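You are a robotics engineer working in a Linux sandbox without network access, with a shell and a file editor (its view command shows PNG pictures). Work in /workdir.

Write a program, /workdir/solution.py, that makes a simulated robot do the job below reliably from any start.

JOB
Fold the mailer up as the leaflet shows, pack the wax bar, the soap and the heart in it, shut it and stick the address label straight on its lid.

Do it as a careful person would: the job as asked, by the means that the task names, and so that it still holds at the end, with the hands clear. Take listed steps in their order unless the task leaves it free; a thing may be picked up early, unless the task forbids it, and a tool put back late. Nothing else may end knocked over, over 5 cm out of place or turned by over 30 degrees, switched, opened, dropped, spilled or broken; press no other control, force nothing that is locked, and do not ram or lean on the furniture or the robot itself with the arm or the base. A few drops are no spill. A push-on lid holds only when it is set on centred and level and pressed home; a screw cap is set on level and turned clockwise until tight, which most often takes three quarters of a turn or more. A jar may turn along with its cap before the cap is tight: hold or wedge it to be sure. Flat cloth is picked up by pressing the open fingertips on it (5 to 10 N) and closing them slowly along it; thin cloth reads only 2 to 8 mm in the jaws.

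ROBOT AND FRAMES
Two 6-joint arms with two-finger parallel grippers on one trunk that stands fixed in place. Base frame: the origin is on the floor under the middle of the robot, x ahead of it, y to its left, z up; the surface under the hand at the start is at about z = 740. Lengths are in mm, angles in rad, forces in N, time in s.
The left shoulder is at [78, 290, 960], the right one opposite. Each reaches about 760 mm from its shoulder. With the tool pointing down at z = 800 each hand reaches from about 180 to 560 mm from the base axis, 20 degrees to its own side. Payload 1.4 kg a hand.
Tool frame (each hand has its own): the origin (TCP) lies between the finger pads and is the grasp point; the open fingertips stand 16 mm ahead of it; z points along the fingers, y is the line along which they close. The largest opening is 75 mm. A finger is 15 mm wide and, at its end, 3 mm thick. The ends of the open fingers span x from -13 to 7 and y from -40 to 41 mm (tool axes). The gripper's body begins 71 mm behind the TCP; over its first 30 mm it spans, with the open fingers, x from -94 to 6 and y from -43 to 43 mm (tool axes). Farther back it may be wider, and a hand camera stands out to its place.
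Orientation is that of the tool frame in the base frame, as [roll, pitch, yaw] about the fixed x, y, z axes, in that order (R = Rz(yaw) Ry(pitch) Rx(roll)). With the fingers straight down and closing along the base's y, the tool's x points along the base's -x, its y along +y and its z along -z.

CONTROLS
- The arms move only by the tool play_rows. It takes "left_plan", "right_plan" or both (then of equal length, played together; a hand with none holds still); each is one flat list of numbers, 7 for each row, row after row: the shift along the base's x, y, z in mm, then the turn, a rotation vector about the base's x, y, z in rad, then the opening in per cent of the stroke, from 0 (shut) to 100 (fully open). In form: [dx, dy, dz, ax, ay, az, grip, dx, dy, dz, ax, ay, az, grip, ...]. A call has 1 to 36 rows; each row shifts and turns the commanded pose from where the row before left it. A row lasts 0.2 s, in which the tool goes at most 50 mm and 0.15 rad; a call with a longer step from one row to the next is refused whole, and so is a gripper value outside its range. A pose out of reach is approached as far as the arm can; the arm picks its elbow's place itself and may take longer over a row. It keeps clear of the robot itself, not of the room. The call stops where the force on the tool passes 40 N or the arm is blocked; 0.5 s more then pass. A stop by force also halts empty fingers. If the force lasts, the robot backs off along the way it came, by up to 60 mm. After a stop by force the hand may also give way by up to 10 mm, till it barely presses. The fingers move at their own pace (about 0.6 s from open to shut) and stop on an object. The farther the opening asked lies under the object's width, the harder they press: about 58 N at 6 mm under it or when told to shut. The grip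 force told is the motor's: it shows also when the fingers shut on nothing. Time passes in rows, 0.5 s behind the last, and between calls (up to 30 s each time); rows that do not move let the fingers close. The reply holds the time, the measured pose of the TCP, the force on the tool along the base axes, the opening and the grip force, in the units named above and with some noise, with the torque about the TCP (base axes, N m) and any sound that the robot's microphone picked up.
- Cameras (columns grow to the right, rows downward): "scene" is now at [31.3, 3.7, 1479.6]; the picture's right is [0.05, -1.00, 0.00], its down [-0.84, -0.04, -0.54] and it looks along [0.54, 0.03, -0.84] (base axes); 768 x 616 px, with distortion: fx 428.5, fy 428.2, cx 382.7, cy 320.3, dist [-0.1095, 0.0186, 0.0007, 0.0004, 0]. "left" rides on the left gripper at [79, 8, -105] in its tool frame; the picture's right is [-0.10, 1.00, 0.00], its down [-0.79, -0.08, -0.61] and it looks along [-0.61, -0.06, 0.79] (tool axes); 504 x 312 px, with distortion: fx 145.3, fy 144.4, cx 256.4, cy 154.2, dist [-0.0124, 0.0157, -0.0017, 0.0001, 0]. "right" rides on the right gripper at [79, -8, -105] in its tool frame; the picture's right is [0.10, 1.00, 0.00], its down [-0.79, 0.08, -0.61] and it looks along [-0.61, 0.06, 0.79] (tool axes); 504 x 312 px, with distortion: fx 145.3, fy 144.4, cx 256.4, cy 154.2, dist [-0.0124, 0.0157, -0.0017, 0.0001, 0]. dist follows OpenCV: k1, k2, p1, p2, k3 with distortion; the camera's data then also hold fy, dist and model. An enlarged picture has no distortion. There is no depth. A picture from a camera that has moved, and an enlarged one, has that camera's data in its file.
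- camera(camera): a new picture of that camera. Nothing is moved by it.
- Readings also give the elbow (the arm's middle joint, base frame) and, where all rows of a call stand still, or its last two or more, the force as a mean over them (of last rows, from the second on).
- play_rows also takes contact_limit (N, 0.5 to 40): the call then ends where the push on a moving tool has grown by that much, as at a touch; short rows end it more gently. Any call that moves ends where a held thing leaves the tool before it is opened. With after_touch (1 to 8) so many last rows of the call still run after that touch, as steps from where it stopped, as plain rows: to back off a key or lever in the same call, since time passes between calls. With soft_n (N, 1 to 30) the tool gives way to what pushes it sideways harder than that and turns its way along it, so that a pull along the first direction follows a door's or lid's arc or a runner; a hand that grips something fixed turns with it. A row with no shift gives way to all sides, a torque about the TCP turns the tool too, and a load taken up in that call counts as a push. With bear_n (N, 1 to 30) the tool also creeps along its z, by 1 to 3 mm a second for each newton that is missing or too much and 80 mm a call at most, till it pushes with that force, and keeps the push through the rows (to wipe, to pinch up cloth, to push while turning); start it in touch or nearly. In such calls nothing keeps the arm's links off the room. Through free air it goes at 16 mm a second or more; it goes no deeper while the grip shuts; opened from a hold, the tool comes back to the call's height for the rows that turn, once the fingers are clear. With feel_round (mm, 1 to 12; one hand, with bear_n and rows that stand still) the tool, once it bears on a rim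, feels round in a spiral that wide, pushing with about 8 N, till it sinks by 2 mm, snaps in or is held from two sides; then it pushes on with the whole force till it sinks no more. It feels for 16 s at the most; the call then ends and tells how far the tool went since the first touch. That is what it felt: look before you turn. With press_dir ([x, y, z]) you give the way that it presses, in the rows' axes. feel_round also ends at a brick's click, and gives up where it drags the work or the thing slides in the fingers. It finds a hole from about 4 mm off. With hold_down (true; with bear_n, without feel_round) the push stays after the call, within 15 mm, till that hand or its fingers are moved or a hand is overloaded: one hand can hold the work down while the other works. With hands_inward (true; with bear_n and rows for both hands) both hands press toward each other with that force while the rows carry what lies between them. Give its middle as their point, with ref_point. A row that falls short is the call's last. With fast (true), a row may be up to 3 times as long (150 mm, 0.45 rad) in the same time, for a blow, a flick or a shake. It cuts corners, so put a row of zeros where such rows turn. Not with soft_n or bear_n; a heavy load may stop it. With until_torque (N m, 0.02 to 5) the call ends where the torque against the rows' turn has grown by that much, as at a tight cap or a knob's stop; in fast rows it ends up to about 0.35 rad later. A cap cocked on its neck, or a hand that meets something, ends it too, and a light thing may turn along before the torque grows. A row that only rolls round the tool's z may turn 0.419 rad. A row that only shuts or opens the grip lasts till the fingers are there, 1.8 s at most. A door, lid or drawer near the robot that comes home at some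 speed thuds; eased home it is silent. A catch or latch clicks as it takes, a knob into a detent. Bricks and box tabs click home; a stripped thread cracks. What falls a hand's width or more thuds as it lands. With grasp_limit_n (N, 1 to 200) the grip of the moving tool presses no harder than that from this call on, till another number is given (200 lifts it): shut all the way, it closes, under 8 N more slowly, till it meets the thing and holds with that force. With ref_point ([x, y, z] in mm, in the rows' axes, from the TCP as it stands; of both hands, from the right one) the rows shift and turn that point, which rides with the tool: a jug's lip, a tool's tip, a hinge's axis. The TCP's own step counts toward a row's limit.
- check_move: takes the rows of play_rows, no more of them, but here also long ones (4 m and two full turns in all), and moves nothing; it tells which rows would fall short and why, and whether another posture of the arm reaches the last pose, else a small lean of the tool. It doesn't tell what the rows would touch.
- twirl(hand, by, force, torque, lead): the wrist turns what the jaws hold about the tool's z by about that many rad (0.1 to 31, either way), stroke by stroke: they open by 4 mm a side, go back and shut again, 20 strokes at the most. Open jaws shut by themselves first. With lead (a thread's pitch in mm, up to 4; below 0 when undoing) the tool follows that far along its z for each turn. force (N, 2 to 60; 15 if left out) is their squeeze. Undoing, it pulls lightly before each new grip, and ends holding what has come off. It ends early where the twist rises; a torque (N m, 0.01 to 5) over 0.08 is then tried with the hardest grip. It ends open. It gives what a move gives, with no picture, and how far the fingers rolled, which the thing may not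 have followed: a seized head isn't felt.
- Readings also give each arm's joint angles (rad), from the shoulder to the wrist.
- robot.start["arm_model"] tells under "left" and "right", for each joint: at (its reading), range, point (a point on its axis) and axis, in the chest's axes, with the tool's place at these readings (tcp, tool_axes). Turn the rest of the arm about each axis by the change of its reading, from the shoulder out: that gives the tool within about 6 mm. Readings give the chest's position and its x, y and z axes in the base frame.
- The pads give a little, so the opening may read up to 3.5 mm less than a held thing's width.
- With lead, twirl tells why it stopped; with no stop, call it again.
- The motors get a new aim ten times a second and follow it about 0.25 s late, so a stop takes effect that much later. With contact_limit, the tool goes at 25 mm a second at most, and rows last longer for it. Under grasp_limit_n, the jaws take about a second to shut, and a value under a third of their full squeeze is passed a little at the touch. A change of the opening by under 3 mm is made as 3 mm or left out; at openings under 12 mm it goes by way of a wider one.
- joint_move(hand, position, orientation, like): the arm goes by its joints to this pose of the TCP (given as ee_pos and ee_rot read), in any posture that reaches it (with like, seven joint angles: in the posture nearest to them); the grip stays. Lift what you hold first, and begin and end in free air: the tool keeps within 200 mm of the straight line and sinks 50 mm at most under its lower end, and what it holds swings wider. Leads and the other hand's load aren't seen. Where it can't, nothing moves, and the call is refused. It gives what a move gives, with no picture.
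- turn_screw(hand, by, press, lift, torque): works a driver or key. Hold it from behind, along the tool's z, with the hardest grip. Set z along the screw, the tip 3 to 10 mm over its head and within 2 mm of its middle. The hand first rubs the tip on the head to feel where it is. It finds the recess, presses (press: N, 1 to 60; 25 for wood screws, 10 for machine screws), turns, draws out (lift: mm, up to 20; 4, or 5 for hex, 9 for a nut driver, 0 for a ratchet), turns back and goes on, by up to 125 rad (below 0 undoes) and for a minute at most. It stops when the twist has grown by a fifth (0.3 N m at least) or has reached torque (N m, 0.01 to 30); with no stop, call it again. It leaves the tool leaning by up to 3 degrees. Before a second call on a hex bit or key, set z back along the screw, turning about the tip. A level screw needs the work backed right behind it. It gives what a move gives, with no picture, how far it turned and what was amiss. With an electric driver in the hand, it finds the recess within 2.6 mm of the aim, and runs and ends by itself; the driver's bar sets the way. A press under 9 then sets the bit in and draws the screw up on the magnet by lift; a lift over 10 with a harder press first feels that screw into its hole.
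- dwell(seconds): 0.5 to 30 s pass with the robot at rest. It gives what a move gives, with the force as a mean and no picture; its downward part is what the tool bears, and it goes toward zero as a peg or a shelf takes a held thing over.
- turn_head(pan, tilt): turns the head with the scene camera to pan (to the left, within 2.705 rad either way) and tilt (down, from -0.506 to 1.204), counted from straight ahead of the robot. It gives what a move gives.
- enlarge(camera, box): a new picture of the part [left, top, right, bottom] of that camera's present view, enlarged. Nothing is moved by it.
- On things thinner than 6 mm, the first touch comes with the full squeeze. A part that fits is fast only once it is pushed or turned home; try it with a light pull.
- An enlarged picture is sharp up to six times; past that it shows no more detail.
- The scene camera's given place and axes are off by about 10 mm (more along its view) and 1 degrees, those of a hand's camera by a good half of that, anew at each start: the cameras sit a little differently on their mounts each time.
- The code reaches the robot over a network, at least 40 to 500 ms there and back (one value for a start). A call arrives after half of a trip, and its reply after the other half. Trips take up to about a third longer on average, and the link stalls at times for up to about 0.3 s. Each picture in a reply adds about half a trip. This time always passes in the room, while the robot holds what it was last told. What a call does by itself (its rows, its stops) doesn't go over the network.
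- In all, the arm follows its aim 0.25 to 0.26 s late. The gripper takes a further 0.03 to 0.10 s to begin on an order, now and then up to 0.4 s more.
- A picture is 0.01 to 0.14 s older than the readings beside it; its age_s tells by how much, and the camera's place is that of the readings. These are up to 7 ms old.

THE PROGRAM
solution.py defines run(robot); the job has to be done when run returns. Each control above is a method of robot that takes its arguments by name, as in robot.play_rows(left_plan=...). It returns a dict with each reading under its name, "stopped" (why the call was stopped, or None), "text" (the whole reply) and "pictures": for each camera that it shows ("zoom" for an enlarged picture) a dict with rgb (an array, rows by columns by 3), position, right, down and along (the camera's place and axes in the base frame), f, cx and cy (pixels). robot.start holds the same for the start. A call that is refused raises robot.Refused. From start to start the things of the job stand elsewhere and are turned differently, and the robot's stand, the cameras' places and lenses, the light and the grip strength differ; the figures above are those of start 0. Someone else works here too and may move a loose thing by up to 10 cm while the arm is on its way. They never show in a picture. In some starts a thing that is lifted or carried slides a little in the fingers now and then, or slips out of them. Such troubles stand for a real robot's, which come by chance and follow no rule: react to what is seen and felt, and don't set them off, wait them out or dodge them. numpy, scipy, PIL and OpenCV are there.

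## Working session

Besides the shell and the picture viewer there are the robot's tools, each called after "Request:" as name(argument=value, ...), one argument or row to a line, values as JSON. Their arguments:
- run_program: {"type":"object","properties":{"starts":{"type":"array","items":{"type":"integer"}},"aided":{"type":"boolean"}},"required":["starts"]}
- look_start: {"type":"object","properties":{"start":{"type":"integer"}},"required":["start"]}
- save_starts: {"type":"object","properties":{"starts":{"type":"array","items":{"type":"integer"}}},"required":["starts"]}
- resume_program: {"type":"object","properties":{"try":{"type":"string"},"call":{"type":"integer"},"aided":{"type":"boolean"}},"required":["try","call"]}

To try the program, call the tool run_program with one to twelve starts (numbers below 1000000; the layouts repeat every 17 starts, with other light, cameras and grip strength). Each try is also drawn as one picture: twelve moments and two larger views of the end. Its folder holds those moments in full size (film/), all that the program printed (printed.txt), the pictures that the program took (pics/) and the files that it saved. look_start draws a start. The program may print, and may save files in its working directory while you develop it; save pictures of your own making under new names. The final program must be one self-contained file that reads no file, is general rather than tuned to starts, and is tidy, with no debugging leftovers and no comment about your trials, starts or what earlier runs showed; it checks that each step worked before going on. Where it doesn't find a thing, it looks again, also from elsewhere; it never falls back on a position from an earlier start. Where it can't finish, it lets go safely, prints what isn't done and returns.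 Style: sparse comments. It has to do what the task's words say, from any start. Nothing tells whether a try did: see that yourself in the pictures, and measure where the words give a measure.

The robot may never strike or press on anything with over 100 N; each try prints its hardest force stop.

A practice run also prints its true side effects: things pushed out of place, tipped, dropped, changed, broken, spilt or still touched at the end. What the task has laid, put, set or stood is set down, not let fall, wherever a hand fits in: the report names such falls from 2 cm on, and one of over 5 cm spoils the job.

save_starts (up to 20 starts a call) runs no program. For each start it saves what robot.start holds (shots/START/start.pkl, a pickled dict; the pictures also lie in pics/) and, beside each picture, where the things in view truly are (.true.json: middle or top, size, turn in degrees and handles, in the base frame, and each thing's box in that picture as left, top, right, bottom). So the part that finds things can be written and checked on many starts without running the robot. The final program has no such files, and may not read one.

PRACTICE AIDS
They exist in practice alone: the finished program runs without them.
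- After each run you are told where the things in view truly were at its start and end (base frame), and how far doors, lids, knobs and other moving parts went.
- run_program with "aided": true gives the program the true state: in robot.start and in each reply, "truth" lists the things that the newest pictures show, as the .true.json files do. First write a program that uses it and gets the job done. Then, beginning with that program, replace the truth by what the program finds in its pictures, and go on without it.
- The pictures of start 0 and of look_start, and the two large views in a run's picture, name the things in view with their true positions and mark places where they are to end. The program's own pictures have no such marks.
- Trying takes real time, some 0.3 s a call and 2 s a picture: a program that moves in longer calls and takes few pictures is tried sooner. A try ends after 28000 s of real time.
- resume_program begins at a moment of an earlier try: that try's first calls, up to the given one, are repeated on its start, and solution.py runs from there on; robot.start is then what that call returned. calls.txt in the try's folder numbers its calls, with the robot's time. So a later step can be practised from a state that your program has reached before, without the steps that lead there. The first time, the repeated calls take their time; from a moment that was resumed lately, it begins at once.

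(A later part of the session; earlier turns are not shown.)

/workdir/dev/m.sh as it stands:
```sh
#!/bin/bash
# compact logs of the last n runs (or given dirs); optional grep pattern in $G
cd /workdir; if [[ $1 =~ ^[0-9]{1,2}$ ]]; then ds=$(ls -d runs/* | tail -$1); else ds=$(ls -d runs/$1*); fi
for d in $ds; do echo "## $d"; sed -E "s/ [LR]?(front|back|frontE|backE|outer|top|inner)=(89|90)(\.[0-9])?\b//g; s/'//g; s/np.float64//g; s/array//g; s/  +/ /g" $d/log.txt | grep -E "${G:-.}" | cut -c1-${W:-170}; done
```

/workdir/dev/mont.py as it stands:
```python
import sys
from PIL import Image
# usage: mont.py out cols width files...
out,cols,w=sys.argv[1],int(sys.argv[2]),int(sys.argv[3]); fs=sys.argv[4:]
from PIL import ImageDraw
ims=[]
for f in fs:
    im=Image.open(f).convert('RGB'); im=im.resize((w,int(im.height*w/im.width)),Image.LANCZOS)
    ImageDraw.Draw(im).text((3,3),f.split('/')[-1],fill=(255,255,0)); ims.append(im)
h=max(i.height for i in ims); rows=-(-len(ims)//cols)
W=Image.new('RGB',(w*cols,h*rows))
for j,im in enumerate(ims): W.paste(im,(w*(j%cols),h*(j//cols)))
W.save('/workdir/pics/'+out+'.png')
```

Request:
run_program(
  starts=[4,9,0],
  aided=true,
)

```text
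start 4: the program ran to its end; ended at 600 s after 309 calls; force stops 0; side effects: order box is still touched; picture: runs/063_start4/film.png
truly, at the start (base frame, mm): mailer middle [386.0, -65.0, 741.0], turned -15.0 degrees; wax bar middle [228.0, 450.0, 748.0], turned -87.0 degrees; mailer inside top [387.0, -61.0, 743.0], turned -15.0 degrees; soap middle [506.0, 306.0, 748.0], turned 0.0 degrees; heart middle [272.0, 283.0, 748.0], turned 176.0 degrees; address label middle [385.0, -379.0, 815.0], turned -63.0 degrees; mailer front wall middle [364.0, -153.0, 741.0], turned to 0.0 degrees (shut 90.0, open 0.0); mailer left lid wing middle [325.0, 137.0, 741.0], turned to 0.0 degrees (shut 90.0, open 0.0); mailer left front ear middle [247.0, -121.0, 741.0], turned to -0.0 degrees (shut 90.0, open 0.0); mailer left outer wall middle [261.0, -33.0, 741.0], turned to -0.0 degrees (shut 90.0, open 0.0); mailer tuck flap middle [453.0, 191.0, 741.0], turned to -0.0 degrees (shut 90.0, open 0.0); mailer left wall top middle [227.0, -24.0, 741.0], turned to 0.0 degrees (shut 90.0, open 0.0); mailer lid middle [431.0, 109.0, 741.0], turned to -0.0 degrees (shut 90.0, open 0.0); mailer back wall middle [409.0, 23.0, 741.0], turned to -0.0 degrees (shut 90.0, open 0.0); mailer left inner wall middle [194.0, -15.0, 741.0], turned to 0.0 degrees (shut 90.0, open 0.0); mailer left back ear middle [291.0, 52.0, 741.0], turned to 0.0 degrees (shut 90.0, open 0.0)
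truly, at the end (base frame, mm): mailer middle [210.0, 330.0, 802.0], turned -75.0 degrees; wax bar middle [228.0, 450.0, 748.0], turned -87.0 degrees; mailer inside top [214.0, 331.0, 799.0], turned -75.0 degrees; soap middle [561.0, 452.0, 748.0], turned 18.0 degrees; heart middle [581.0, 355.0, 748.0], turned 93.0 degrees; address label middle [385.0, -379.0, 815.0], turned -63.0 degrees; mailer right inner wall middle [275.0, 143.0, 792.0], turned to -1.6 degrees (shut 90.0, open 0.0); mailer right wall top middle [262.0, 175.0, 793.0], turned to -1.5 degrees (shut 90.0, open 0.0); mailer right outer wall middle [248.0, 207.0, 793.0], turned to 10.9 degrees (shut 90.0, open 0.0); mailer right back ear middle [288.0, 247.0, 772.0], turned to 74.0 degrees (shut 90.0, open 0.0); mailer right front ear middle [246.0, 233.0, 844.0], turned to 82.1 degrees (shut 90.0, open 0.0); mailer right lid wing middle [381.0, 266.0, 749.0], turned to 1.3 degrees (shut 90.0, open 0.0); mailer back wall middle [268.0, 350.0, 758.0], turned to 71.9 degrees (shut 90.0, open 0.0); mailer front wall middle [206.0, 322.0, 873.0], turned to 79.0 degrees (shut 90.0, open 0.0); label feeder middle [422.0, -361.0, 777.0], turned -63.0 degrees; mailer lid middle [353.0, 372.0, 759.0], turned to -17.6 degrees (shut 90.0, open 0.0)
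truly, parts that move: mailer front wall turns from 90 (shut) to 0 (open) degrees: 0 at the start, 0 to 137.1 on the way, 79 at the end; mailer left lid wing turns from 90 (shut) to 0 (open) degrees: 0 at the start, -1.4 to 0 on the way, -1.4 at the end; mailer left front ear turns from 90 (shut) to 0 (open) degrees: -0 at the start, -4.8 to 168.2 on the way, 90 at the end; mailer left outer wall turns from 90 (shut) to 0 (open) degrees: -0 at the start, -0 to 90.7 on the way, 90.4 at the end; mailer tuck flap turns from 90 (shut) to 0 (open) degrees: -0 at the start, -1.9 to 3.5 on the way, -0.5 at the end; mailer left wall top turns from 90 (shut) to 0 (open) degrees: 0 at the start, 0 to 61 on the way, 59.5 at the end; mailer lid turns from 90 (shut) to 0 (open) degrees: -0 at the start, -19.5 to 11.6 on the way, -17.6 at the end; mailer back wall turns from 90 (shut) to 0 (open) degrees: -0 at the start, -0 to 142.9 on the way, 71.9 at the end

start 9: the program ran to its end; ended at 170 s after 77 calls; force stops 0; side effects: none; picture: runs/063_start9/film.png
truly, at the start (base frame, mm): mailer middle [396.0, -48.0, 741.0], turned -78.0 degrees; wax bar middle [411.0, 388.0, 748.0], turned -70.0 degrees; mailer inside top [400.0, -48.0, 743.0], turned -78.0 degrees; soap middle [561.0, 380.0, 748.0], turned -51.0 degrees; heart middle [442.0, 232.0, 748.0], turned -10.0 degrees; address label middle [577.0, -362.0, 815.0], turned -81.0 degrees; mailer left inner wall middle [354.0, 146.0, 741.0], turned to 0.0 degrees (shut 90.0, open 0.0); mailer left wall top middle [361.0, 113.0, 741.0], turned to 0.0 degrees (shut 90.0, open 0.0); mailer left outer wall middle [368.0, 79.0, 741.0], turned to -0.0 degrees (shut 90.0, open 0.0); mailer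 left front ear middle [283.0, 51.0, 741.0], turned to -0.0 degrees (shut 90.0, open 0.0); mailer left back ear middle [457.0, 89.0, 741.0], turned to 0.0 degrees (shut 90.0, open 0.0); mailer right inner wall middle [438.0, -243.0, 741.0], turned to 0.0 degrees (shut 90.0, open 0.0); mailer right front ear middle [334.0, -186.0, 741.0], turned to -0.0 degrees (shut 90.0, open 0.0); mailer left lid wing middle [549.0, 97.0, 741.0], turned to 0.0 degrees (shut 90.0, open 0.0); mailer right wall top middle [430.0, -210.0, 741.0], turned to 0.0 degrees (shut 90.0, open 0.0); mailer right outer wall middle [423.0, -176.0, 741.0], turned to -0.0 degrees (shut 90.0, open 0.0)
truly, at the end (base frame, mm): mailer middle [396.0, -48.0, 741.0], turned -78.0 degrees; wax bar middle [411.0, 388.0, 748.0], turned -70.0 degrees; mailer inside top [400.0, -48.0, 743.0], turned -78.0 degrees; soap middle [561.0, 380.0, 748.0], turned -51.0 degrees; heart middle [442.0, 232.0, 748.0], turned -10.0 degrees; address label middle [577.0, -362.0, 815.0], turned -81.0 degrees; mailer right front ear middle [334.0, -186.0, 741.0], turned to -0.0 degrees (shut 90.0, open 0.0); mailer right inner wall middle [438.0, -243.0, 741.0], turned to 0.0 degrees (shut 90.0, open 0.0); mailer right wall top middle [430.0, -210.0, 741.0], turned to 0.0 degrees (shut 90.0, open 0.0); mailer left inner wall middle [354.0, 146.0, 741.0], turned to 0.0 degrees (shut 90.0, open 0.0); mailer right outer wall middle [423.0, -176.0, 741.0], turned to -0.0 degrees (shut 90.0, open 0.0); mailer left wall top middle [361.0, 113.0, 741.0], turned to 0.0 degrees (shut 90.0, open 0.0); label feeder middle [617.0, -355.0, 777.0], turned -81.0 degrees
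truly, parts that move: mailer left inner wall turns from 90 (shut) to 0 (open) degrees: 0 at the start, 0 to 0 on the way, 0 at the end; mailer left wall top turns from 90 (shut) to 0 (open) degrees: 0 at the start, 0 to 0 on the way, 0 at the end; mailer left outer wall turns from 90 (shut) to 0 (open) degrees: -0 at the start, -0 to -0 on the way, -0 at the end; mailer left front ear turns from 90 (shut) to 0 (open) degrees: -0 at the start, -0 to -0 on the way, -0 at the end; mailer left back ear turns from 90 (shut) to 0 (open) degrees: 0 at the start, 0 to 0 on the way, 0 at the end; mailer right inner wall turns from 90 (shut) to 0 (open) degrees: 0 at the start, 0 to 0 on the way, 0 at the end; mailer right front ear turns from 90 (shut) to 0 (open) degrees: -0 at the start, -0 to -0 on the way, -0 at the end; mailer left lid wing turns from 90 (shut) to 0 (open) degrees: 0 at the start, 0 to 0 on the way, 0 at the end

start 0: the program ran to its end; ended at 545 s after 300 calls; force stops 0; side effects: none; picture: runs/063_start0/film.png
truly, at the start (base frame, mm): mailer middle [479.0, -118.0, 741.0], turned -10.0 degrees; wax bar middle [322.0, 362.0, 748.0], turned 64.0 degrees; mailer inside top [480.0, -114.0, 743.0], turned -10.0 degrees; soap middle [368.0, 249.0, 748.0], turned 149.0 degrees; heart middle [612.0, 395.0, 748.0], turned 148.0 degrees; address label middle [460.0, -385.0, 815.0], turned -90.0 degrees; mailer left lid wing middle [402.0, 79.0, 741.0], turned to 0.0 degrees (shut 90.0, open 0.0); mailer left back ear middle [376.0, -9.0, 741.0], turned to 0.0 degrees (shut 90.0, open 0.0); label feeder middle [501.0, -385.0, 777.0], turned -90.0 degrees; mailer tuck flap middle [526.0, 142.0, 741.0], turned to -0.0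 degrees (shut 90.0, open 0.0); mailer lid middle [511.0, 59.0, 741.0], turned to -0.0 degrees (shut 90.0, open 0.0); mailer left inner wall middle [283.0, -83.0, 741.0], turned to 0.0 degrees (shut 90.0, open 0.0); mailer left wall top middle [317.0, -89.0, 741.0], turned to 0.0 degrees (shut 90.0, open 0.0); mailer left outer wall middle [351.0, -95.0, 741.0], turned to -0.0 degrees (shut 90.0, open 0.0); mailer back wall middle [495.0, -29.0, 741.0], turned to -0.0 degrees (shut 90.0, open 0.0); mailer left front ear middle [344.0, -184.0, 741.0], turned to -0.0 degrees (shut 90.0, open 0.0)
truly, at the end (base frame, mm): mailer middle [228.0, 379.0, 798.0], turned -64.0 degrees; wax bar middle [492.0, 458.0, 748.0], turned 23.0 degrees; heart middle [612.0, 395.0, 748.0], turned 148.0 degrees; address label middle [460.0, -385.0, 815.0], turned -90.0 degrees; mailer right inner wall middle [313.0, 199.0, 798.0], turned to 0.1 degrees (shut 90.0, open 0.0); mailer right wall top middle [299.0, 230.0, 798.0], turned to -0.0 degrees (shut 90.0, open 0.0); mailer right outer wall middle [284.0, 262.0, 798.0], turned to -0.7 degrees (shut 90.0, open 0.0); mailer right back ear middle [321.0, 292.0, 758.0], turned to 26.7 degrees (shut 90.0, open 0.0); mailer right front ear middle [293.0, 287.0, 853.0], turned to 50.5 degrees (shut 90.0, open 0.0); mailer right lid wing middle [400.0, 339.0, 759.0], turned to -1.5 degrees (shut 90.0, open 0.0); mailer front wall middle [236.0, 383.0, 870.0], turned to 76.3 degrees (shut 90.0, open 0.0); mailer back wall middle [273.0, 401.0, 746.0], turned to 80.5 degrees (shut 90.0, open 0.0); label feeder middle [501.0, -385.0, 777.0], turned -90.0 degrees; mailer lid middle [352.0, 438.0, 759.0], turned to 0.5 degrees (shut 90.0,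 open 0.0); mailer left front ear middle [206.0, 475.0, 847.0], turned to 87.9 degrees (shut 90.0, open 0.0); mailer left back ear middle [226.0, 485.0, 771.0], turned to 86.2 degrees (shut 90.0, open 0.0)
truly, parts that move: mailer left lid wing turns from 90 (shut) to 0 (open) degrees: 0 at the start, 0 to 0 on the way, 0 at the end; mailer left back ear turns from 90 (shut) to 0 (open) degrees: 0 at the start, -16.7 to 160.9 on the way, 86.2 at the end; mailer tuck flap turns from 90 (shut) to 0 (open) degrees: -0 at the start, -1.5 to 3.5 on the way, -0.7 at the end; mailer lid turns from 90 (shut) to 0 (open) degrees: -0 at the start, -6.7 to 11.5 on the way, 0.5 at the end; mailer left inner wall turns from 90 (shut) to 0 (open) degrees: 0 at the start, 0 to 120.9 on the way, 119.5 at the end; mailer left wall top turns from 90 (shut) to 0 (open) degrees: 0 at the start, 0 to 82.1 on the way, 60 at the end; mailer left outer wall turns from 90 (shut) to 0 (open) degrees: -0 at the start, -0 to 90.6 on the way, 90.4 at the end; mailer back wall turns from 90 (shut) to 0 (open) degrees: -0 at the start, -0 to 142.4 on the way, 80.5 at the end
```

```bash
cd /workdir; W=150 dev/m.sh 063_start4 | grep -v '^ snap' | awk '!/^[0-9]+ (over|ear|front ear|back ear|rest) L/'; W=150 dev/m.sh 063_start9
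```

```text
## runs/063_start4
calibrated left [0.7 0.8 0.9 0.6 2.3 2.2 0.6 1.4 0.5] True
calibrated right [0.7 0.8 0.9 0.6 1. 1. 1.3 1.3 0.6] True
survey 187.0 [-13.4 -26.6 -0. ] [388.0 -40.0 -15.0] 
CHECKPOINT survey call 47 t 81.8
==== clear_goods
good wax bar 0.29 (([219.6, 449. ]), 93)
good soap 0.78 (([498.6, 305. ]), 0)
good heart 1.09 (([263.1, 282.5]), 174)
good wax bar 0.0 (([193. , 55.5]), 123)
good wax bar 0.0 False
good wax bar 0.61 (([222. , 448.5]), 93)
park soap (47, 15, 0) [560. 450. 740.] 0
good soap 0.43 (([501.6, 302. ]), 0)
good wax bar 0.42 (([219.6, 449. ]), 93)
good soap 0.82 (([555.6, 450.5]), 18)
good heart 1.09 (([263.1, 282.5]), 174)
park heart (51, 15, 0) [565. 350. 740.] 0
good heart 0.61 (([263.1, 282.5]), 177)
good wax bar 0.44 (([219.6, 449. ]), 93)
good soap 0.82 (([555.6, 450.5]), 18)
good heart 1.29 (([573.6, 351.5]), 93)
CHECKPOINT clear_goods call 76 t 135.0
==== back_wall
plan [374.7 -66.5 -15.0] -> [390.0 -10.0 -0.0] [ 30. 210.] [ -30. -105.]
80 stroke L[408.2 225.3 744.8] e[ 5.3 -2. 2.1] f[-1.4 1.6 -4.8] g0.0 R[375.6 -94.9 743.4] e[-2.9 -2.4 0.7] f[ 1.5 2.1 -4.6] g0.0
91 under tuck flap=4 lid=12 back=13 @=(399, -2, 741, -1, 0) L[-26.1 260.6 76.3] e[ 3.9 5.6 -3.7] f[-0.5 -1.7 0.5] g0.0
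look 0.91 [388.3 -4.3 -1.2] back=12.0 lid=13.6 tuck=3.7 
97 over back=143 lid=-8 LbackE=-18 tuck flap=-2 @=(399, -3, 741, -1, 0) L[-29.7 11.1 39.9] e[ 0.3 -16.4 6.4] f[ 0.6 -6.4 -9.9] g0.0
look 0.91 [388.0 -4.5 -1.1] back=80.4 lid=1.0 tuck=-2.0 lid=0 LbackE=-6
CHECKPOINT back_wall call 102 t 198.1
==== front_wall
go right 6 0.0
go left 7 0.0
look 0.76 [422.1 51.1 -25.8] front=14.9 back=77.3 lid=1.0 tuck=-2.0 front=16 back=77 @=(433, 53, 741, -25, 0)
CHECKPOINT held call 114 t 231.3
127 snap 8 front=137 LfrontE=-5 RfrontE=-5
go left 11 0.0
look 0.73 [423.5 54.7 -25.6] front=80.0 back=78.6 lid=1.0 tuck=-2.0 tuck flap=0
CHECKPOINT front_wall call 132 t 266.5
==== ears
go left 9 0.0
look 0.9 [401.4 47.3 -89.7] front=86.6 back=75.9 lid=1.0 tuck=-2.0 LfrontE=-1 front=87 RfrontE=-1 @=(412, 49, 742, -89, 0)
154 snap 11 RfrontE=162 RbackE=-6 back=75 @=(413, 51, 741, -88, 0)
156 snap 12 RfrontE=95 @=(413, 51, 742, -88, 0)
go right 9 0.0
171 snap 13 RbackE=158 back=66 @=(412, 50, 741, -89, 0)
173 snap 14 RbackE=92
go right 2 0.0
look 0.95 [401.2 48.3 -89.8] front=86.6 back=67.1 lid=1.0 tuck=-2.0 RfrontE=94.7 RbackE=92.2 @=(412, 50, 742, -89, 0)
look 0.94 [401.4 48.2 -89.9] front=79.3 back=67.0 lid=1.0 tuck=-2.0 RfrontE=94.7 RbackE=92.2 @=(412, 50, 741, -89, 0)
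look 0.89 [401.4 45.6 -89.5] front=86.1 back=67.2 lid=1.0 tuck=-2.0 RfrontE=94.7 RbackE=92.2 @=(412, 48, 741, -89, 0)
200 snap 18 LfrontE=168 @=(415, 45, 741, -91, 0)
202 snap 19 LfrontE=98
go left 11 0.0
217 snap 20 LbackE=160 @=(413, 46, 741, -90, 0)
219 snap 21 LbackE=94
look 0.93 [402.6 43.4 -90.2] front=86.1 back=66.0 lid=1.0 tuck=-2.0 LfrontE=98.8 LbackE=93.8 RfrontE=94.7 RbackE=92.2 
look 0.96 [399.1 1.5 -89.4] front=79.6 back=66.1 lid=1.0 tuck=-2.0 LfrontE=98.8 LbackE=93.8 RfrontE=94.7 RbackE=92.2 @=(410, 3, 741, -89, 0)
CHECKPOINT ears call 225 t 448.7
==== left_wall
look 0.95 [403.7 2.2 -89.6] front=86.0 back=66.1 lid=1.0 tuck=-2.0 LfrontE=98.8 LbackE=93.8 RfrontE=94.7 RbackE=92.2 front=85 @=(414, 4, 743, -89, 1)
234 under front=81 Router=4 @=(412, 3, 757, -89, 8) L[-213.8 -37.7 4.9] e[-1.8 0.3 -2.1] f[ 0.4 0.5 -0.2] g0.0
236 down front=87 Linner=3 Ltop=3 Louter=6 Router=1 @=(411, 1, 741, -89, 0) L[-214.1 -37.7 4.8] e[-2.1 0.3 -2.2] f[ 0.5 0.5 -0.3] g0.0
250 up Ltop=44 Linner=56 Louter=91 LbackE=97 L[-80.1 -34.1 56.3] e[-1.1 0.2 2.3] f[-0.3 0.5 -5. ] g57.3
look 0.95 [401.1 1.4 -89.3] front=79.5 back=66.5 lid=1.0 tuck=-2.0 LfrontE=98.8 LbackE=93.8 Louter=51.1 Ltop=29.3 Linner=25.5 RfrontE=94.7 RbackE=92.2
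go right 6 0.0
261 ears front=85 back=85 @=(413, 3, 741, -89, 0) L[-451.8 -155.5 218.3] e[-1.4 0.5 -1.7] f[0.1 0. 1.1] g0.0 R[73.9 -0.5 49.6] e[-2.1 -2.5 1.6] f[ 0. 
265 rest back=81 front=80 L[-452.1 -155.5 218.4] e[-1.7 0.5 -1.6] f[0.2 0.1 1.1] g0.0 R[73.9 0.3 72.8] e[-2.1 -1.7 0.8] f[0.2 0.3 0.1] g74.5
269 ears RfrontE=82 RbackE=83 front=91 back=92 @=(413, 3, 741, -88, 0) L[-452.2 -155.5 218.5] e[-1.8 0.5 -1.5] f[0.2 0.1 1. ] g0.0 R[76.9 -0.3 51. ] e
272 cup Ltop=34 Linner=40 Louter=86 LbackE=94 @=(413, 3, 742, -88, 0) L[-81.1 -35.2 69. ] e[-1.8 -0.2 0.1] f[ 3. 0.3 -2. ] g55.0
 STOP 278 stopped in row 11 (left hand): the held thing left the tool; the commanded pose is now the measured one
 TEXT 278 the left forearm leant on something, up to 7 N
 STOP 279 stopped in row 1 (left hand): the held thing left the tool; the commanded pose is now the measured one
281 low LfrontE=92 Linner=108 RbackE=88 @=(417, -4, 741, -89, 0) L[-83.5 -31.2 14.8] e[9.3 3.8 3.8] f[ 0. -0. -1.6] g29.8
283 shut Linner=120 RbackE=83 Ltop=60 front=82 @=(416, -5, 743, -88, 1) L[-86.5 -32.8 14.2] e[7.5 2.2 2.2] f[ 0.1 -0.1 -0.4] g8.7
285 shut @=(416, -5, 744, -88, 1) L[-86.4 -32.8 14.3] e[7.6 2.2 2.3] f[ 0.1 -0.1 -0.5] g8.7
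288 down @=(416, -4, 743, -88, 1) L[-88.7 -32.6 12. ] e[ 5.3 2.4 -0. ] f[ -0.5 -0.3 -21.3] g8.5
291 up RbackE=73 Linner=122 Ltop=57 Router=35 RfrontE=77 @=(440, 8, 797, -133, 35) L[-70.5 47.6 130.7] e[18.3 82.6 48.7] f[ -0.2 -10.3 -4.4] g16.5
293 on @=(448, 6, 796, -138, 34) L[-68.4 63. 127.6] e[20.4 83. 62.6] f[ -0.1 -5.2 -13.4] g16.6
295 f10 Router=33 @=(449, 7, 794, -138, 33) L[-71.1 64.4 123.6] e[17.7 84.4 58.6] f[ 0.6 -5.3 -16.1] g16.6
 STOP 296 stopped in row 3 (left hand): the arm was blocked; the commanded pose is now the measured one
297 f18 Router=31 @=(458, 7, 792, -142, 31) L[-73.8 78.2 119.6] e[ -0.7 -10. -10.1] f[0. 0. 0.] g13.2
 STOP 298 stopped in row 9 (left hand): the arm was blocked; the commanded pose is now the measured one
299 f26 Linner=120 Ltop=59 RfrontE=83 Router=15 @=(426, -9, 756, -136, 8) L[-78.7 55.1 51.5] e[-6.9 -7.7 -4.1] f[0. 0. 0.] g15.1
299 top L[-78.7 55.1 51.5] e[-6.9 -7.7 -4.1] f[0. 0. 0.] g15.1 R[ 69.8 -55.5 58. ] e[ -6.2 -57.5 8. ] f[ -2.3 5.7 -16.2] g43.9
300 snap 26 @=(426, -9, 757, -136, 9)
302 off Router=18 @=(417, 14, 791, -136, 23) L[-88.8 38.2 111.2] e[ -8.1 -8.2 -18.3] f[ 1.5 -3. 5.5] g10.3
look 0.01 [400.3 13.4 -98.3] front=72.0 back=66.2 lid=1.0 tuck=-2.0 RfrontE=94.7 RbackE=92.2 back=82 lid=-20 @=(298, 389, 915, -58, 30)
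CHECKPOINT left_wall call 306 t 586.6
==== right_wall
FAILED Traceback (most recent call last):
 File "solution.py", line 1946, in drive
 log(====,f.__name__); f(b); checkpoint(f.__name__,[b],robot)
 ~^^^
 File "solution.py", line 1787, in right_wall
 hold_at(b, level(400, 150, -90), -20)
 ~~~~~~~^^^^^^^^^^^^^^^^^^^^^^^^^^^^^^
 File "solution.py", line 1743, in hold_at
 hold_front(b, x)
 ~~~~~~~~~~^^^^^^
 File "solution.py", line 1199, in hold_front
 raise GiveUp("the front wall is not in the fingers")
<run_path>.GiveUp: the front wall is not in the fingers
## runs/063_start9
calibrated left [1.7 1.2 0.8 0.6 1.4 1.1 1. 1.1] True
calibrated right [0.7 1.2 0.8 1.1 0.8 1.5 1.1 0.4 1.3] True
survey 291.4 [-16.7 -0.1 -0. ] [404.0 -48.0 -78.0] 
CHECKPOINT survey call 45 t 77.4
==== clear_goods
good wax bar 0.86 (([403.2, 387.5]), 111)
good soap 0.79 (([553.2, 378.5]), 129)
good heart 1.18 (([434.7, 231.5]), -12)
park wax bar (41, 15, 0) [470. 462. 740.] 0
good wax bar 0.3 (([400.2, 398. ]), 108)
good wax bar 0.86 (([404.7, 387.5]), 111)
good soap 0.79 (([553.2, 378.5]), 129)
good heart 1.18 (([434.7, 231.5]), -12)
park wax bar (41, 15, 0) [470. 462. 740.] 0
good wax bar 0.32 (([400.2, 398. ]), 108)
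good wax bar 0.86 (([404.7, 387.5]), 111)
good soap 0.8 (([553.2, 378.5]), 129)
good heart 1.19 (([434.7, 231.5]), -12)
park wax bar (41, 15, 0) [470. 462. 740.] 0
good wax bar 0.3 (([400.2, 398. ]), 108)
good wax bar 0.86 (([404.7, 387.5]), 111)
good soap 0.79 (([553.2, 378.5]), 129)
good heart 1.18 (([434.7, 231.5]), -12)
park wax bar (41, 15, 0) [470. 462. 740.] 0
good wax bar 0.31 (([400.2, 398. ]), 108)
good wax bar 0.86 (([404.7, 387.5]), 111)
good soap 0.79 (([553.2, 378.5]), 129)
good heart 1.18 (([434.7, 231.5]), -12)
park wax bar (41, 15, 0) [470. 462. 740.] 0
good wax bar 0.31 (([400.2, 398. ]), 108)
good wax bar 0.86 (([404.7, 387.5]), 111)
good soap 0.79 (([553.2, 378.5]), 129)
good heart 1.18 (([434.7, 231.5]), -12)
park wax bar (41, 15, 0) [470. 462. 740.] 0
good wax bar 0.31 (([400.2, 398. ]), 108)
good wax bar 0.86 (([404.7, 387.5]), 111)
good soap 0.79 (([553.2, 380. ]), 129)
good heart 1.18 (([434.7, 231.5]), -12)
park wax bar (41, 15, 0) [470. 462. 740.] 0
good wax bar 0.3 (([400.2, 398. ]), 108)
good wax bar 0.86 (([403.2, 387.5]), 111)
good soap 0.79 (([553.2, 378.5]), 129)
good heart 1.18 (([434.7, 231.5]), -12)
park wax bar (41, 15, 0) [470. 462. 740.] 0
good wax bar 0.31 (([400.2, 398. ]), 108)
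FAILED Traceback (most recent call last):
 File "solution.py", line 1946, in drive
 log(====,f.__name__); f(b); checkpoint(f.__name__,[b],robot)
 ~^^^
 File "solution.py", line 1519, in clear_goods
 raise GiveUp("the goods cant be moved out of the way")
<run_path>.GiveUp: the goods cant be moved out of the way
```

```bash
cd /workdir && W=150 dev/m.sh 063_start0 | sed -n '/left_wall/,/FAILED/p' | grep -v '^ snap'; W=150 dev/m.sh 053_start4 | head -24; ls runs/063_start4/pics | tail -32 | grep png | tr '\n' ' '; d=runs/063_start4; python3 dev/mont.py a 5 360 $d/s25.jpg $d/s26.jpg runs/063_start0/s2[4-6].jpg runs/063_start9/s01.jpg $d/s0[5].jpg $d/film/*1[012]*
```

```text
==== left_wall
look 0.97 [400.0 2.6 -89.1] front=86.4 back=63.9 lid=1.1 tuck=-2.2 LfrontE=95.8 LbackE=93.7 RfrontE=94.2 RbackE=91.8 @=(402, -4, 743, -90, 1)
227 under front=80 Router=5 @=(402, -5, 757, -91, 8) L[-211.9 -39.8 5.8] e[ 0.1 -1.8 -1.2] f[-0.6 -0.1 0.7] g0.0
229 down front=87 Linner=3 Ltop=4 Louter=7 Router=1 @=(401, -7, 741, -91, 0) L[-212. -40. 5.5] e[-0. -2. -1.5] f[-0.6 -0.1 0.8] g0.0
243 up Ltop=43 Linner=58 Louter=91 LbackE=97 L[-81.5 -35.1 55.6] e[-2.5 -0.8 1.5] f[ 0.2 0.6 -4.7] g57.5
245 rest Linner=30 Ltop=26 Louter=51 @=(401, -7, 742, -91, 0) L[-177.6 -34.6 136.3] e[-1.1 0.4 0.2] f[ 0.6 0.3 -0.6] g15.4
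look 0.97 [398.4 -0.4 -89.5] front=75.1 back=64.2 lid=1.1 tuck=-2.2 LfrontE=95.8 LbackE=93.7 Louter=50.7 Ltop=30.3 Linner=26.9 RfrontE=94.2 RbackE=91.
go right 6 0.0
254 ears RfrontE=88 back=82 front=82 L[-453.6 -156.1 219.3] e[-2.1 -1.3 -0.7] f[0.3 0.2 0.6] g0.0 R[72.9 0.8 49.6] e[-3.1 -1.2 1.6] f[ 0.7 -0.3 -5.5] 
258 rest back=80 front=76 L[-453.6 -156.1 219.4] e[-2.1 -1.3 -0.6] f[0.3 0.2 0.5] g0.0 R[74. -1.9 74.2] e[-2. -3.9 2.2] f[-0.3 0.3 -0.4] g74.2
262 ears RbackE=81 RfrontE=85 front=83 @=(401, -7, 742, -91, 0) L[-453.7 -156. 219.4] e[-2.2 -1.2 -0.6] f[0.3 0.2 0.5] g0.0 R[76.1 2.7 52.5] e[0.1 0.7
265 cup Ltop=32 Linner=35 LbackE=93 L[-78.5 -36.8 69.1] e[ 0.8 -1.8 0.1] f[ 1.7 0.3 -1.2] g55.1
270 over Ltop=67 Linner=62 @=(401, -9, 741, -91, 0) L[-77.8 -35.8 38.6] e[ 2. -0.8 1.7] f[ 1.7 0.6 -3.7] g41.3
272 low LfrontE=93 Linner=83 Ltop=82 @=(401, -12, 741, -90, 0) L[-86.5 -33.3 15.4] e[6.3 1.7 4.4] f[ 0.4 0.4 -2.2] g30.2
274 shut Linner=112 RbackE=50 RfrontE=67 Ltop=68 @=(400, -14, 742, -91, 0) L[-88.7 -33.9 11.4] e[ 5.3 1.1 -0.6] f[ 0.4 -0.1 0.7] g8.6
276 shut RfrontE=32 RbackE=44 front=87 L[-89.3 -34. 11.6] e[ 4.7 1. -0.4] f[ 0.4 -0.1 0.6] g8.6
279 down RfrontE=24 @=(400, -14, 741, -91, 0) L[-90.6 -35.8 9.6] e[ 3.4 -0.8 -2.4] f[ -0.7 -0.3 -20.4] g8.6
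 TEXT 281 the right forearm leant on something, up to 10 N
282 up Router=6 Linner=116 Ltop=64 RfrontE=40 Rtop=10 RbackE=20 @=(417, 0, 782, -113, 16) L[-93.6 17.8 95.8] e[-3.5 52.8 13.8] f[-0.9 -6.9 3.7] g31.9
 TEXT 283 the right forearm leant on something, up to 10 N
284 on Linner=119 Ltop=61 RfrontE=36 @=(424, -4, 777, -116, 15) L[-90.9 33. 89.4] e[-0.9 53. 24.4] f[-0.7 -4. -5.7] g32.9
286 f10 Rtop=8 @=(425, -5, 773, -117, 13) L[-90.5 35.3 84.4] e[-0.5 55.3 19.4] f[-0.5 -5. -7.8] g33.2
288 f18 Ltop=59 Rtop=5 @=(420, -9, 764, -117, 10) L[-88.9 33.2 70.4] e[ 1.1 53.2 5.4] f[ -0.4 -6.5 -10.2] g33.5
290 f26 Linner=121 Rtop=2 @=(416, -15, 751, -118, 6) L[-85.3 31.8 50.1] e[ 4.7 51.8 -14.9] f[-0.7 -9.6 -9.1] g34.0
290 top L[-85.3 31.8 50.1] e[ 4.7 51.8 -14.9] f[-0.7 -9.6 -9.1] g34.0 R[109.4 -52.3 21.6] e[ 33.4 -54.3 -28.4] f[-5.4 3.4 -9.1] g43.2
291 snap 26 
 TEXT 292 the right forearm leant on something, up to 4 N
293 off Router=2 Rtop=9 RbackE=0 Rinner=8 RfrontE=49 @=(423, 15, 801, -118, 20) L[-102.7 33.6 126.3] e[-16.6 9.6 -2.2] f[ 2.1 -2.5 2.3] g23.2
look 0.02 [358.9 84.5 -76.2] front=70.0 back=63.5 lid=1.1 tuck=-2.2 RfrontE=94.2 RbackE=91.8 front=82 back=82 @=(309, 372, 913, -55, 36)
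CHECKPOINT left_wall call 297 t 534.3
==== right_wall
FAILED Traceback (most recent call last):
## runs/053_start4
look 0.78 [400.2 3.9 -88.8] front=79.5 back=64.7 lid=-0.4 tuck=-0.4 LfrontE=96.1 LbackE=92.6 Louter=48.0 Ltop=49.4 Linner=50.0 RfrontE=95.1 RbackE=92.
go right 6 0.0
289 ears RbackE=96 front=85 back=83 RfrontE=93 RbackE=94 L[-449.6 -153.3 221.1] e[-0.4 -2.1 1.1] f[ 0.1 -0. -0.7] g0.0 R[71.4 -2.3 51.8] e[-4.6 -4.3 3
293 rest back=79 front=80 L[-449.7 -153.3 221.2] e[-0.5 -2.1 1.2] f[ 0.1 -0. -0.7] g0.0 R[73.5 1.8 72.3] e[-2.5 -0.2 0.3] f[0.5 0.3 0.4] g73.8
297 ears RbackE=86 front=85 L[-449.7 -153.3 221.3] e[-0.5 -2.1 1.3] f[ 0.1 -0. -0.8] g0.0 R[74.9 2.3 52.1] e[-1.1 0.3 2.1] f[ -0.4 0.1 -10.5] g43.5
300 cup Ltop=33 Linner=33 LbackE=92 @=(411, 6, 742, -88, 0) L[-78.2 -36.9 70. ] e[ 1.1 -1.9 1. ] f[ 2.3 0.6 -1.5] g55.5
302 fold Ltop=44 Linner=42 @=(411, 6, 741, -88, 0) L[-76.1 -36.8 59.7] e[ 1.1 -1.8 -1.8] f[ 0.9 -0.2 -1.6] g55.5
304 fold Ltop=52 Linner=48 @=(411, 5, 741, -88, 0) L[-74.9 -37.3 52.7] e[ 1.6 -2.3 -0.4] f[ 1.1 0.2 -2.5] g52.5
306 fold Ltop=60 Linner=52 @=(411, 4, 741, -88, 0) L[-75.9 -37.2 47.1] e[ 1.5 -2.2 2.3] f[ 2. 0.5 -4.1] g46.8
308 fold Ltop=71 Linner=56 RbackE=84 @=(411, 3, 741, -89, 0) L[-77.1 -35.7 40.4] e[ 2.7 -0.7 3.5] f[ 1.9 0.8 -4.8] g41.1
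309 over L[-77.1 -35.7 40.4] e[ 2.7 -0.7 3.5] f[ 1.9 0.8 -4.8] g41.1
CHECKPOINT over call 309 t 483.9
311 low LfrontE=93 Linner=74 RfrontE=88 Ltop=88 LbackE=94 @=(411, 2, 741, -88, 0) L[-86. -33.1 16. ] e[6.8 1.9 5. ] f[ 0. 0.3 -2.3] g31.2
313 shut Linner=109 Ltop=71 @=(411, 1, 742, -88, 0) L[-90.9 -33.7 16.3] e[3.1 1.3 4.3] f[ 1.1 -0. -2. ] g8.8
315 shut @=(411, 1, 741, -88, 0) L[-90.8 -33.9 16.2] e[3.2 1.1 4.2] f[ 1. 0.1 -2. ] g8.8
318 down Linner=106 Ltop=75 L[-92.9 -34.4 13.5] e[1.1 0.6 1.5] f[ -0.2 -0.1 -22.7] g8.8
320 up Linner=104 L[-92.2 -36.4 82.5] e[ 0.7 -1.4 0.5] f[ 0.2 0.3 -0.7] g0.0
 TEXT 321 the left forearm leant on something, up to 6 N
322 on Ltop=80 Linner=100 L[-87.8 -10.3 67.9] e[4.1 4.7 2.9] f[-0.6 -0.2 -5.8] g0.0
 TEXT 323 the left forearm leant on something, up to 7 N
 TEXT 323 heard: click, click
324 f10 L[-87.2 -10.4 67.9] e[4.7 4.6 2.9] f[ -0.5 -0.2 -10.7] g0.0
 TEXT 325 the left forearm leant on something, up to 5 N
310_zoom.png 311_zoom.png 314_zoom.png 320_zoom.png 324_zoom.png 326_zoom.png 328_zoom.png 331_zoom.png 335_zoom.png 337_zoom.png 339_zoom.png 341_zoom.png 343_zoom.png 344_zoom.png 346_zoom.png 350_zoom.png 
```

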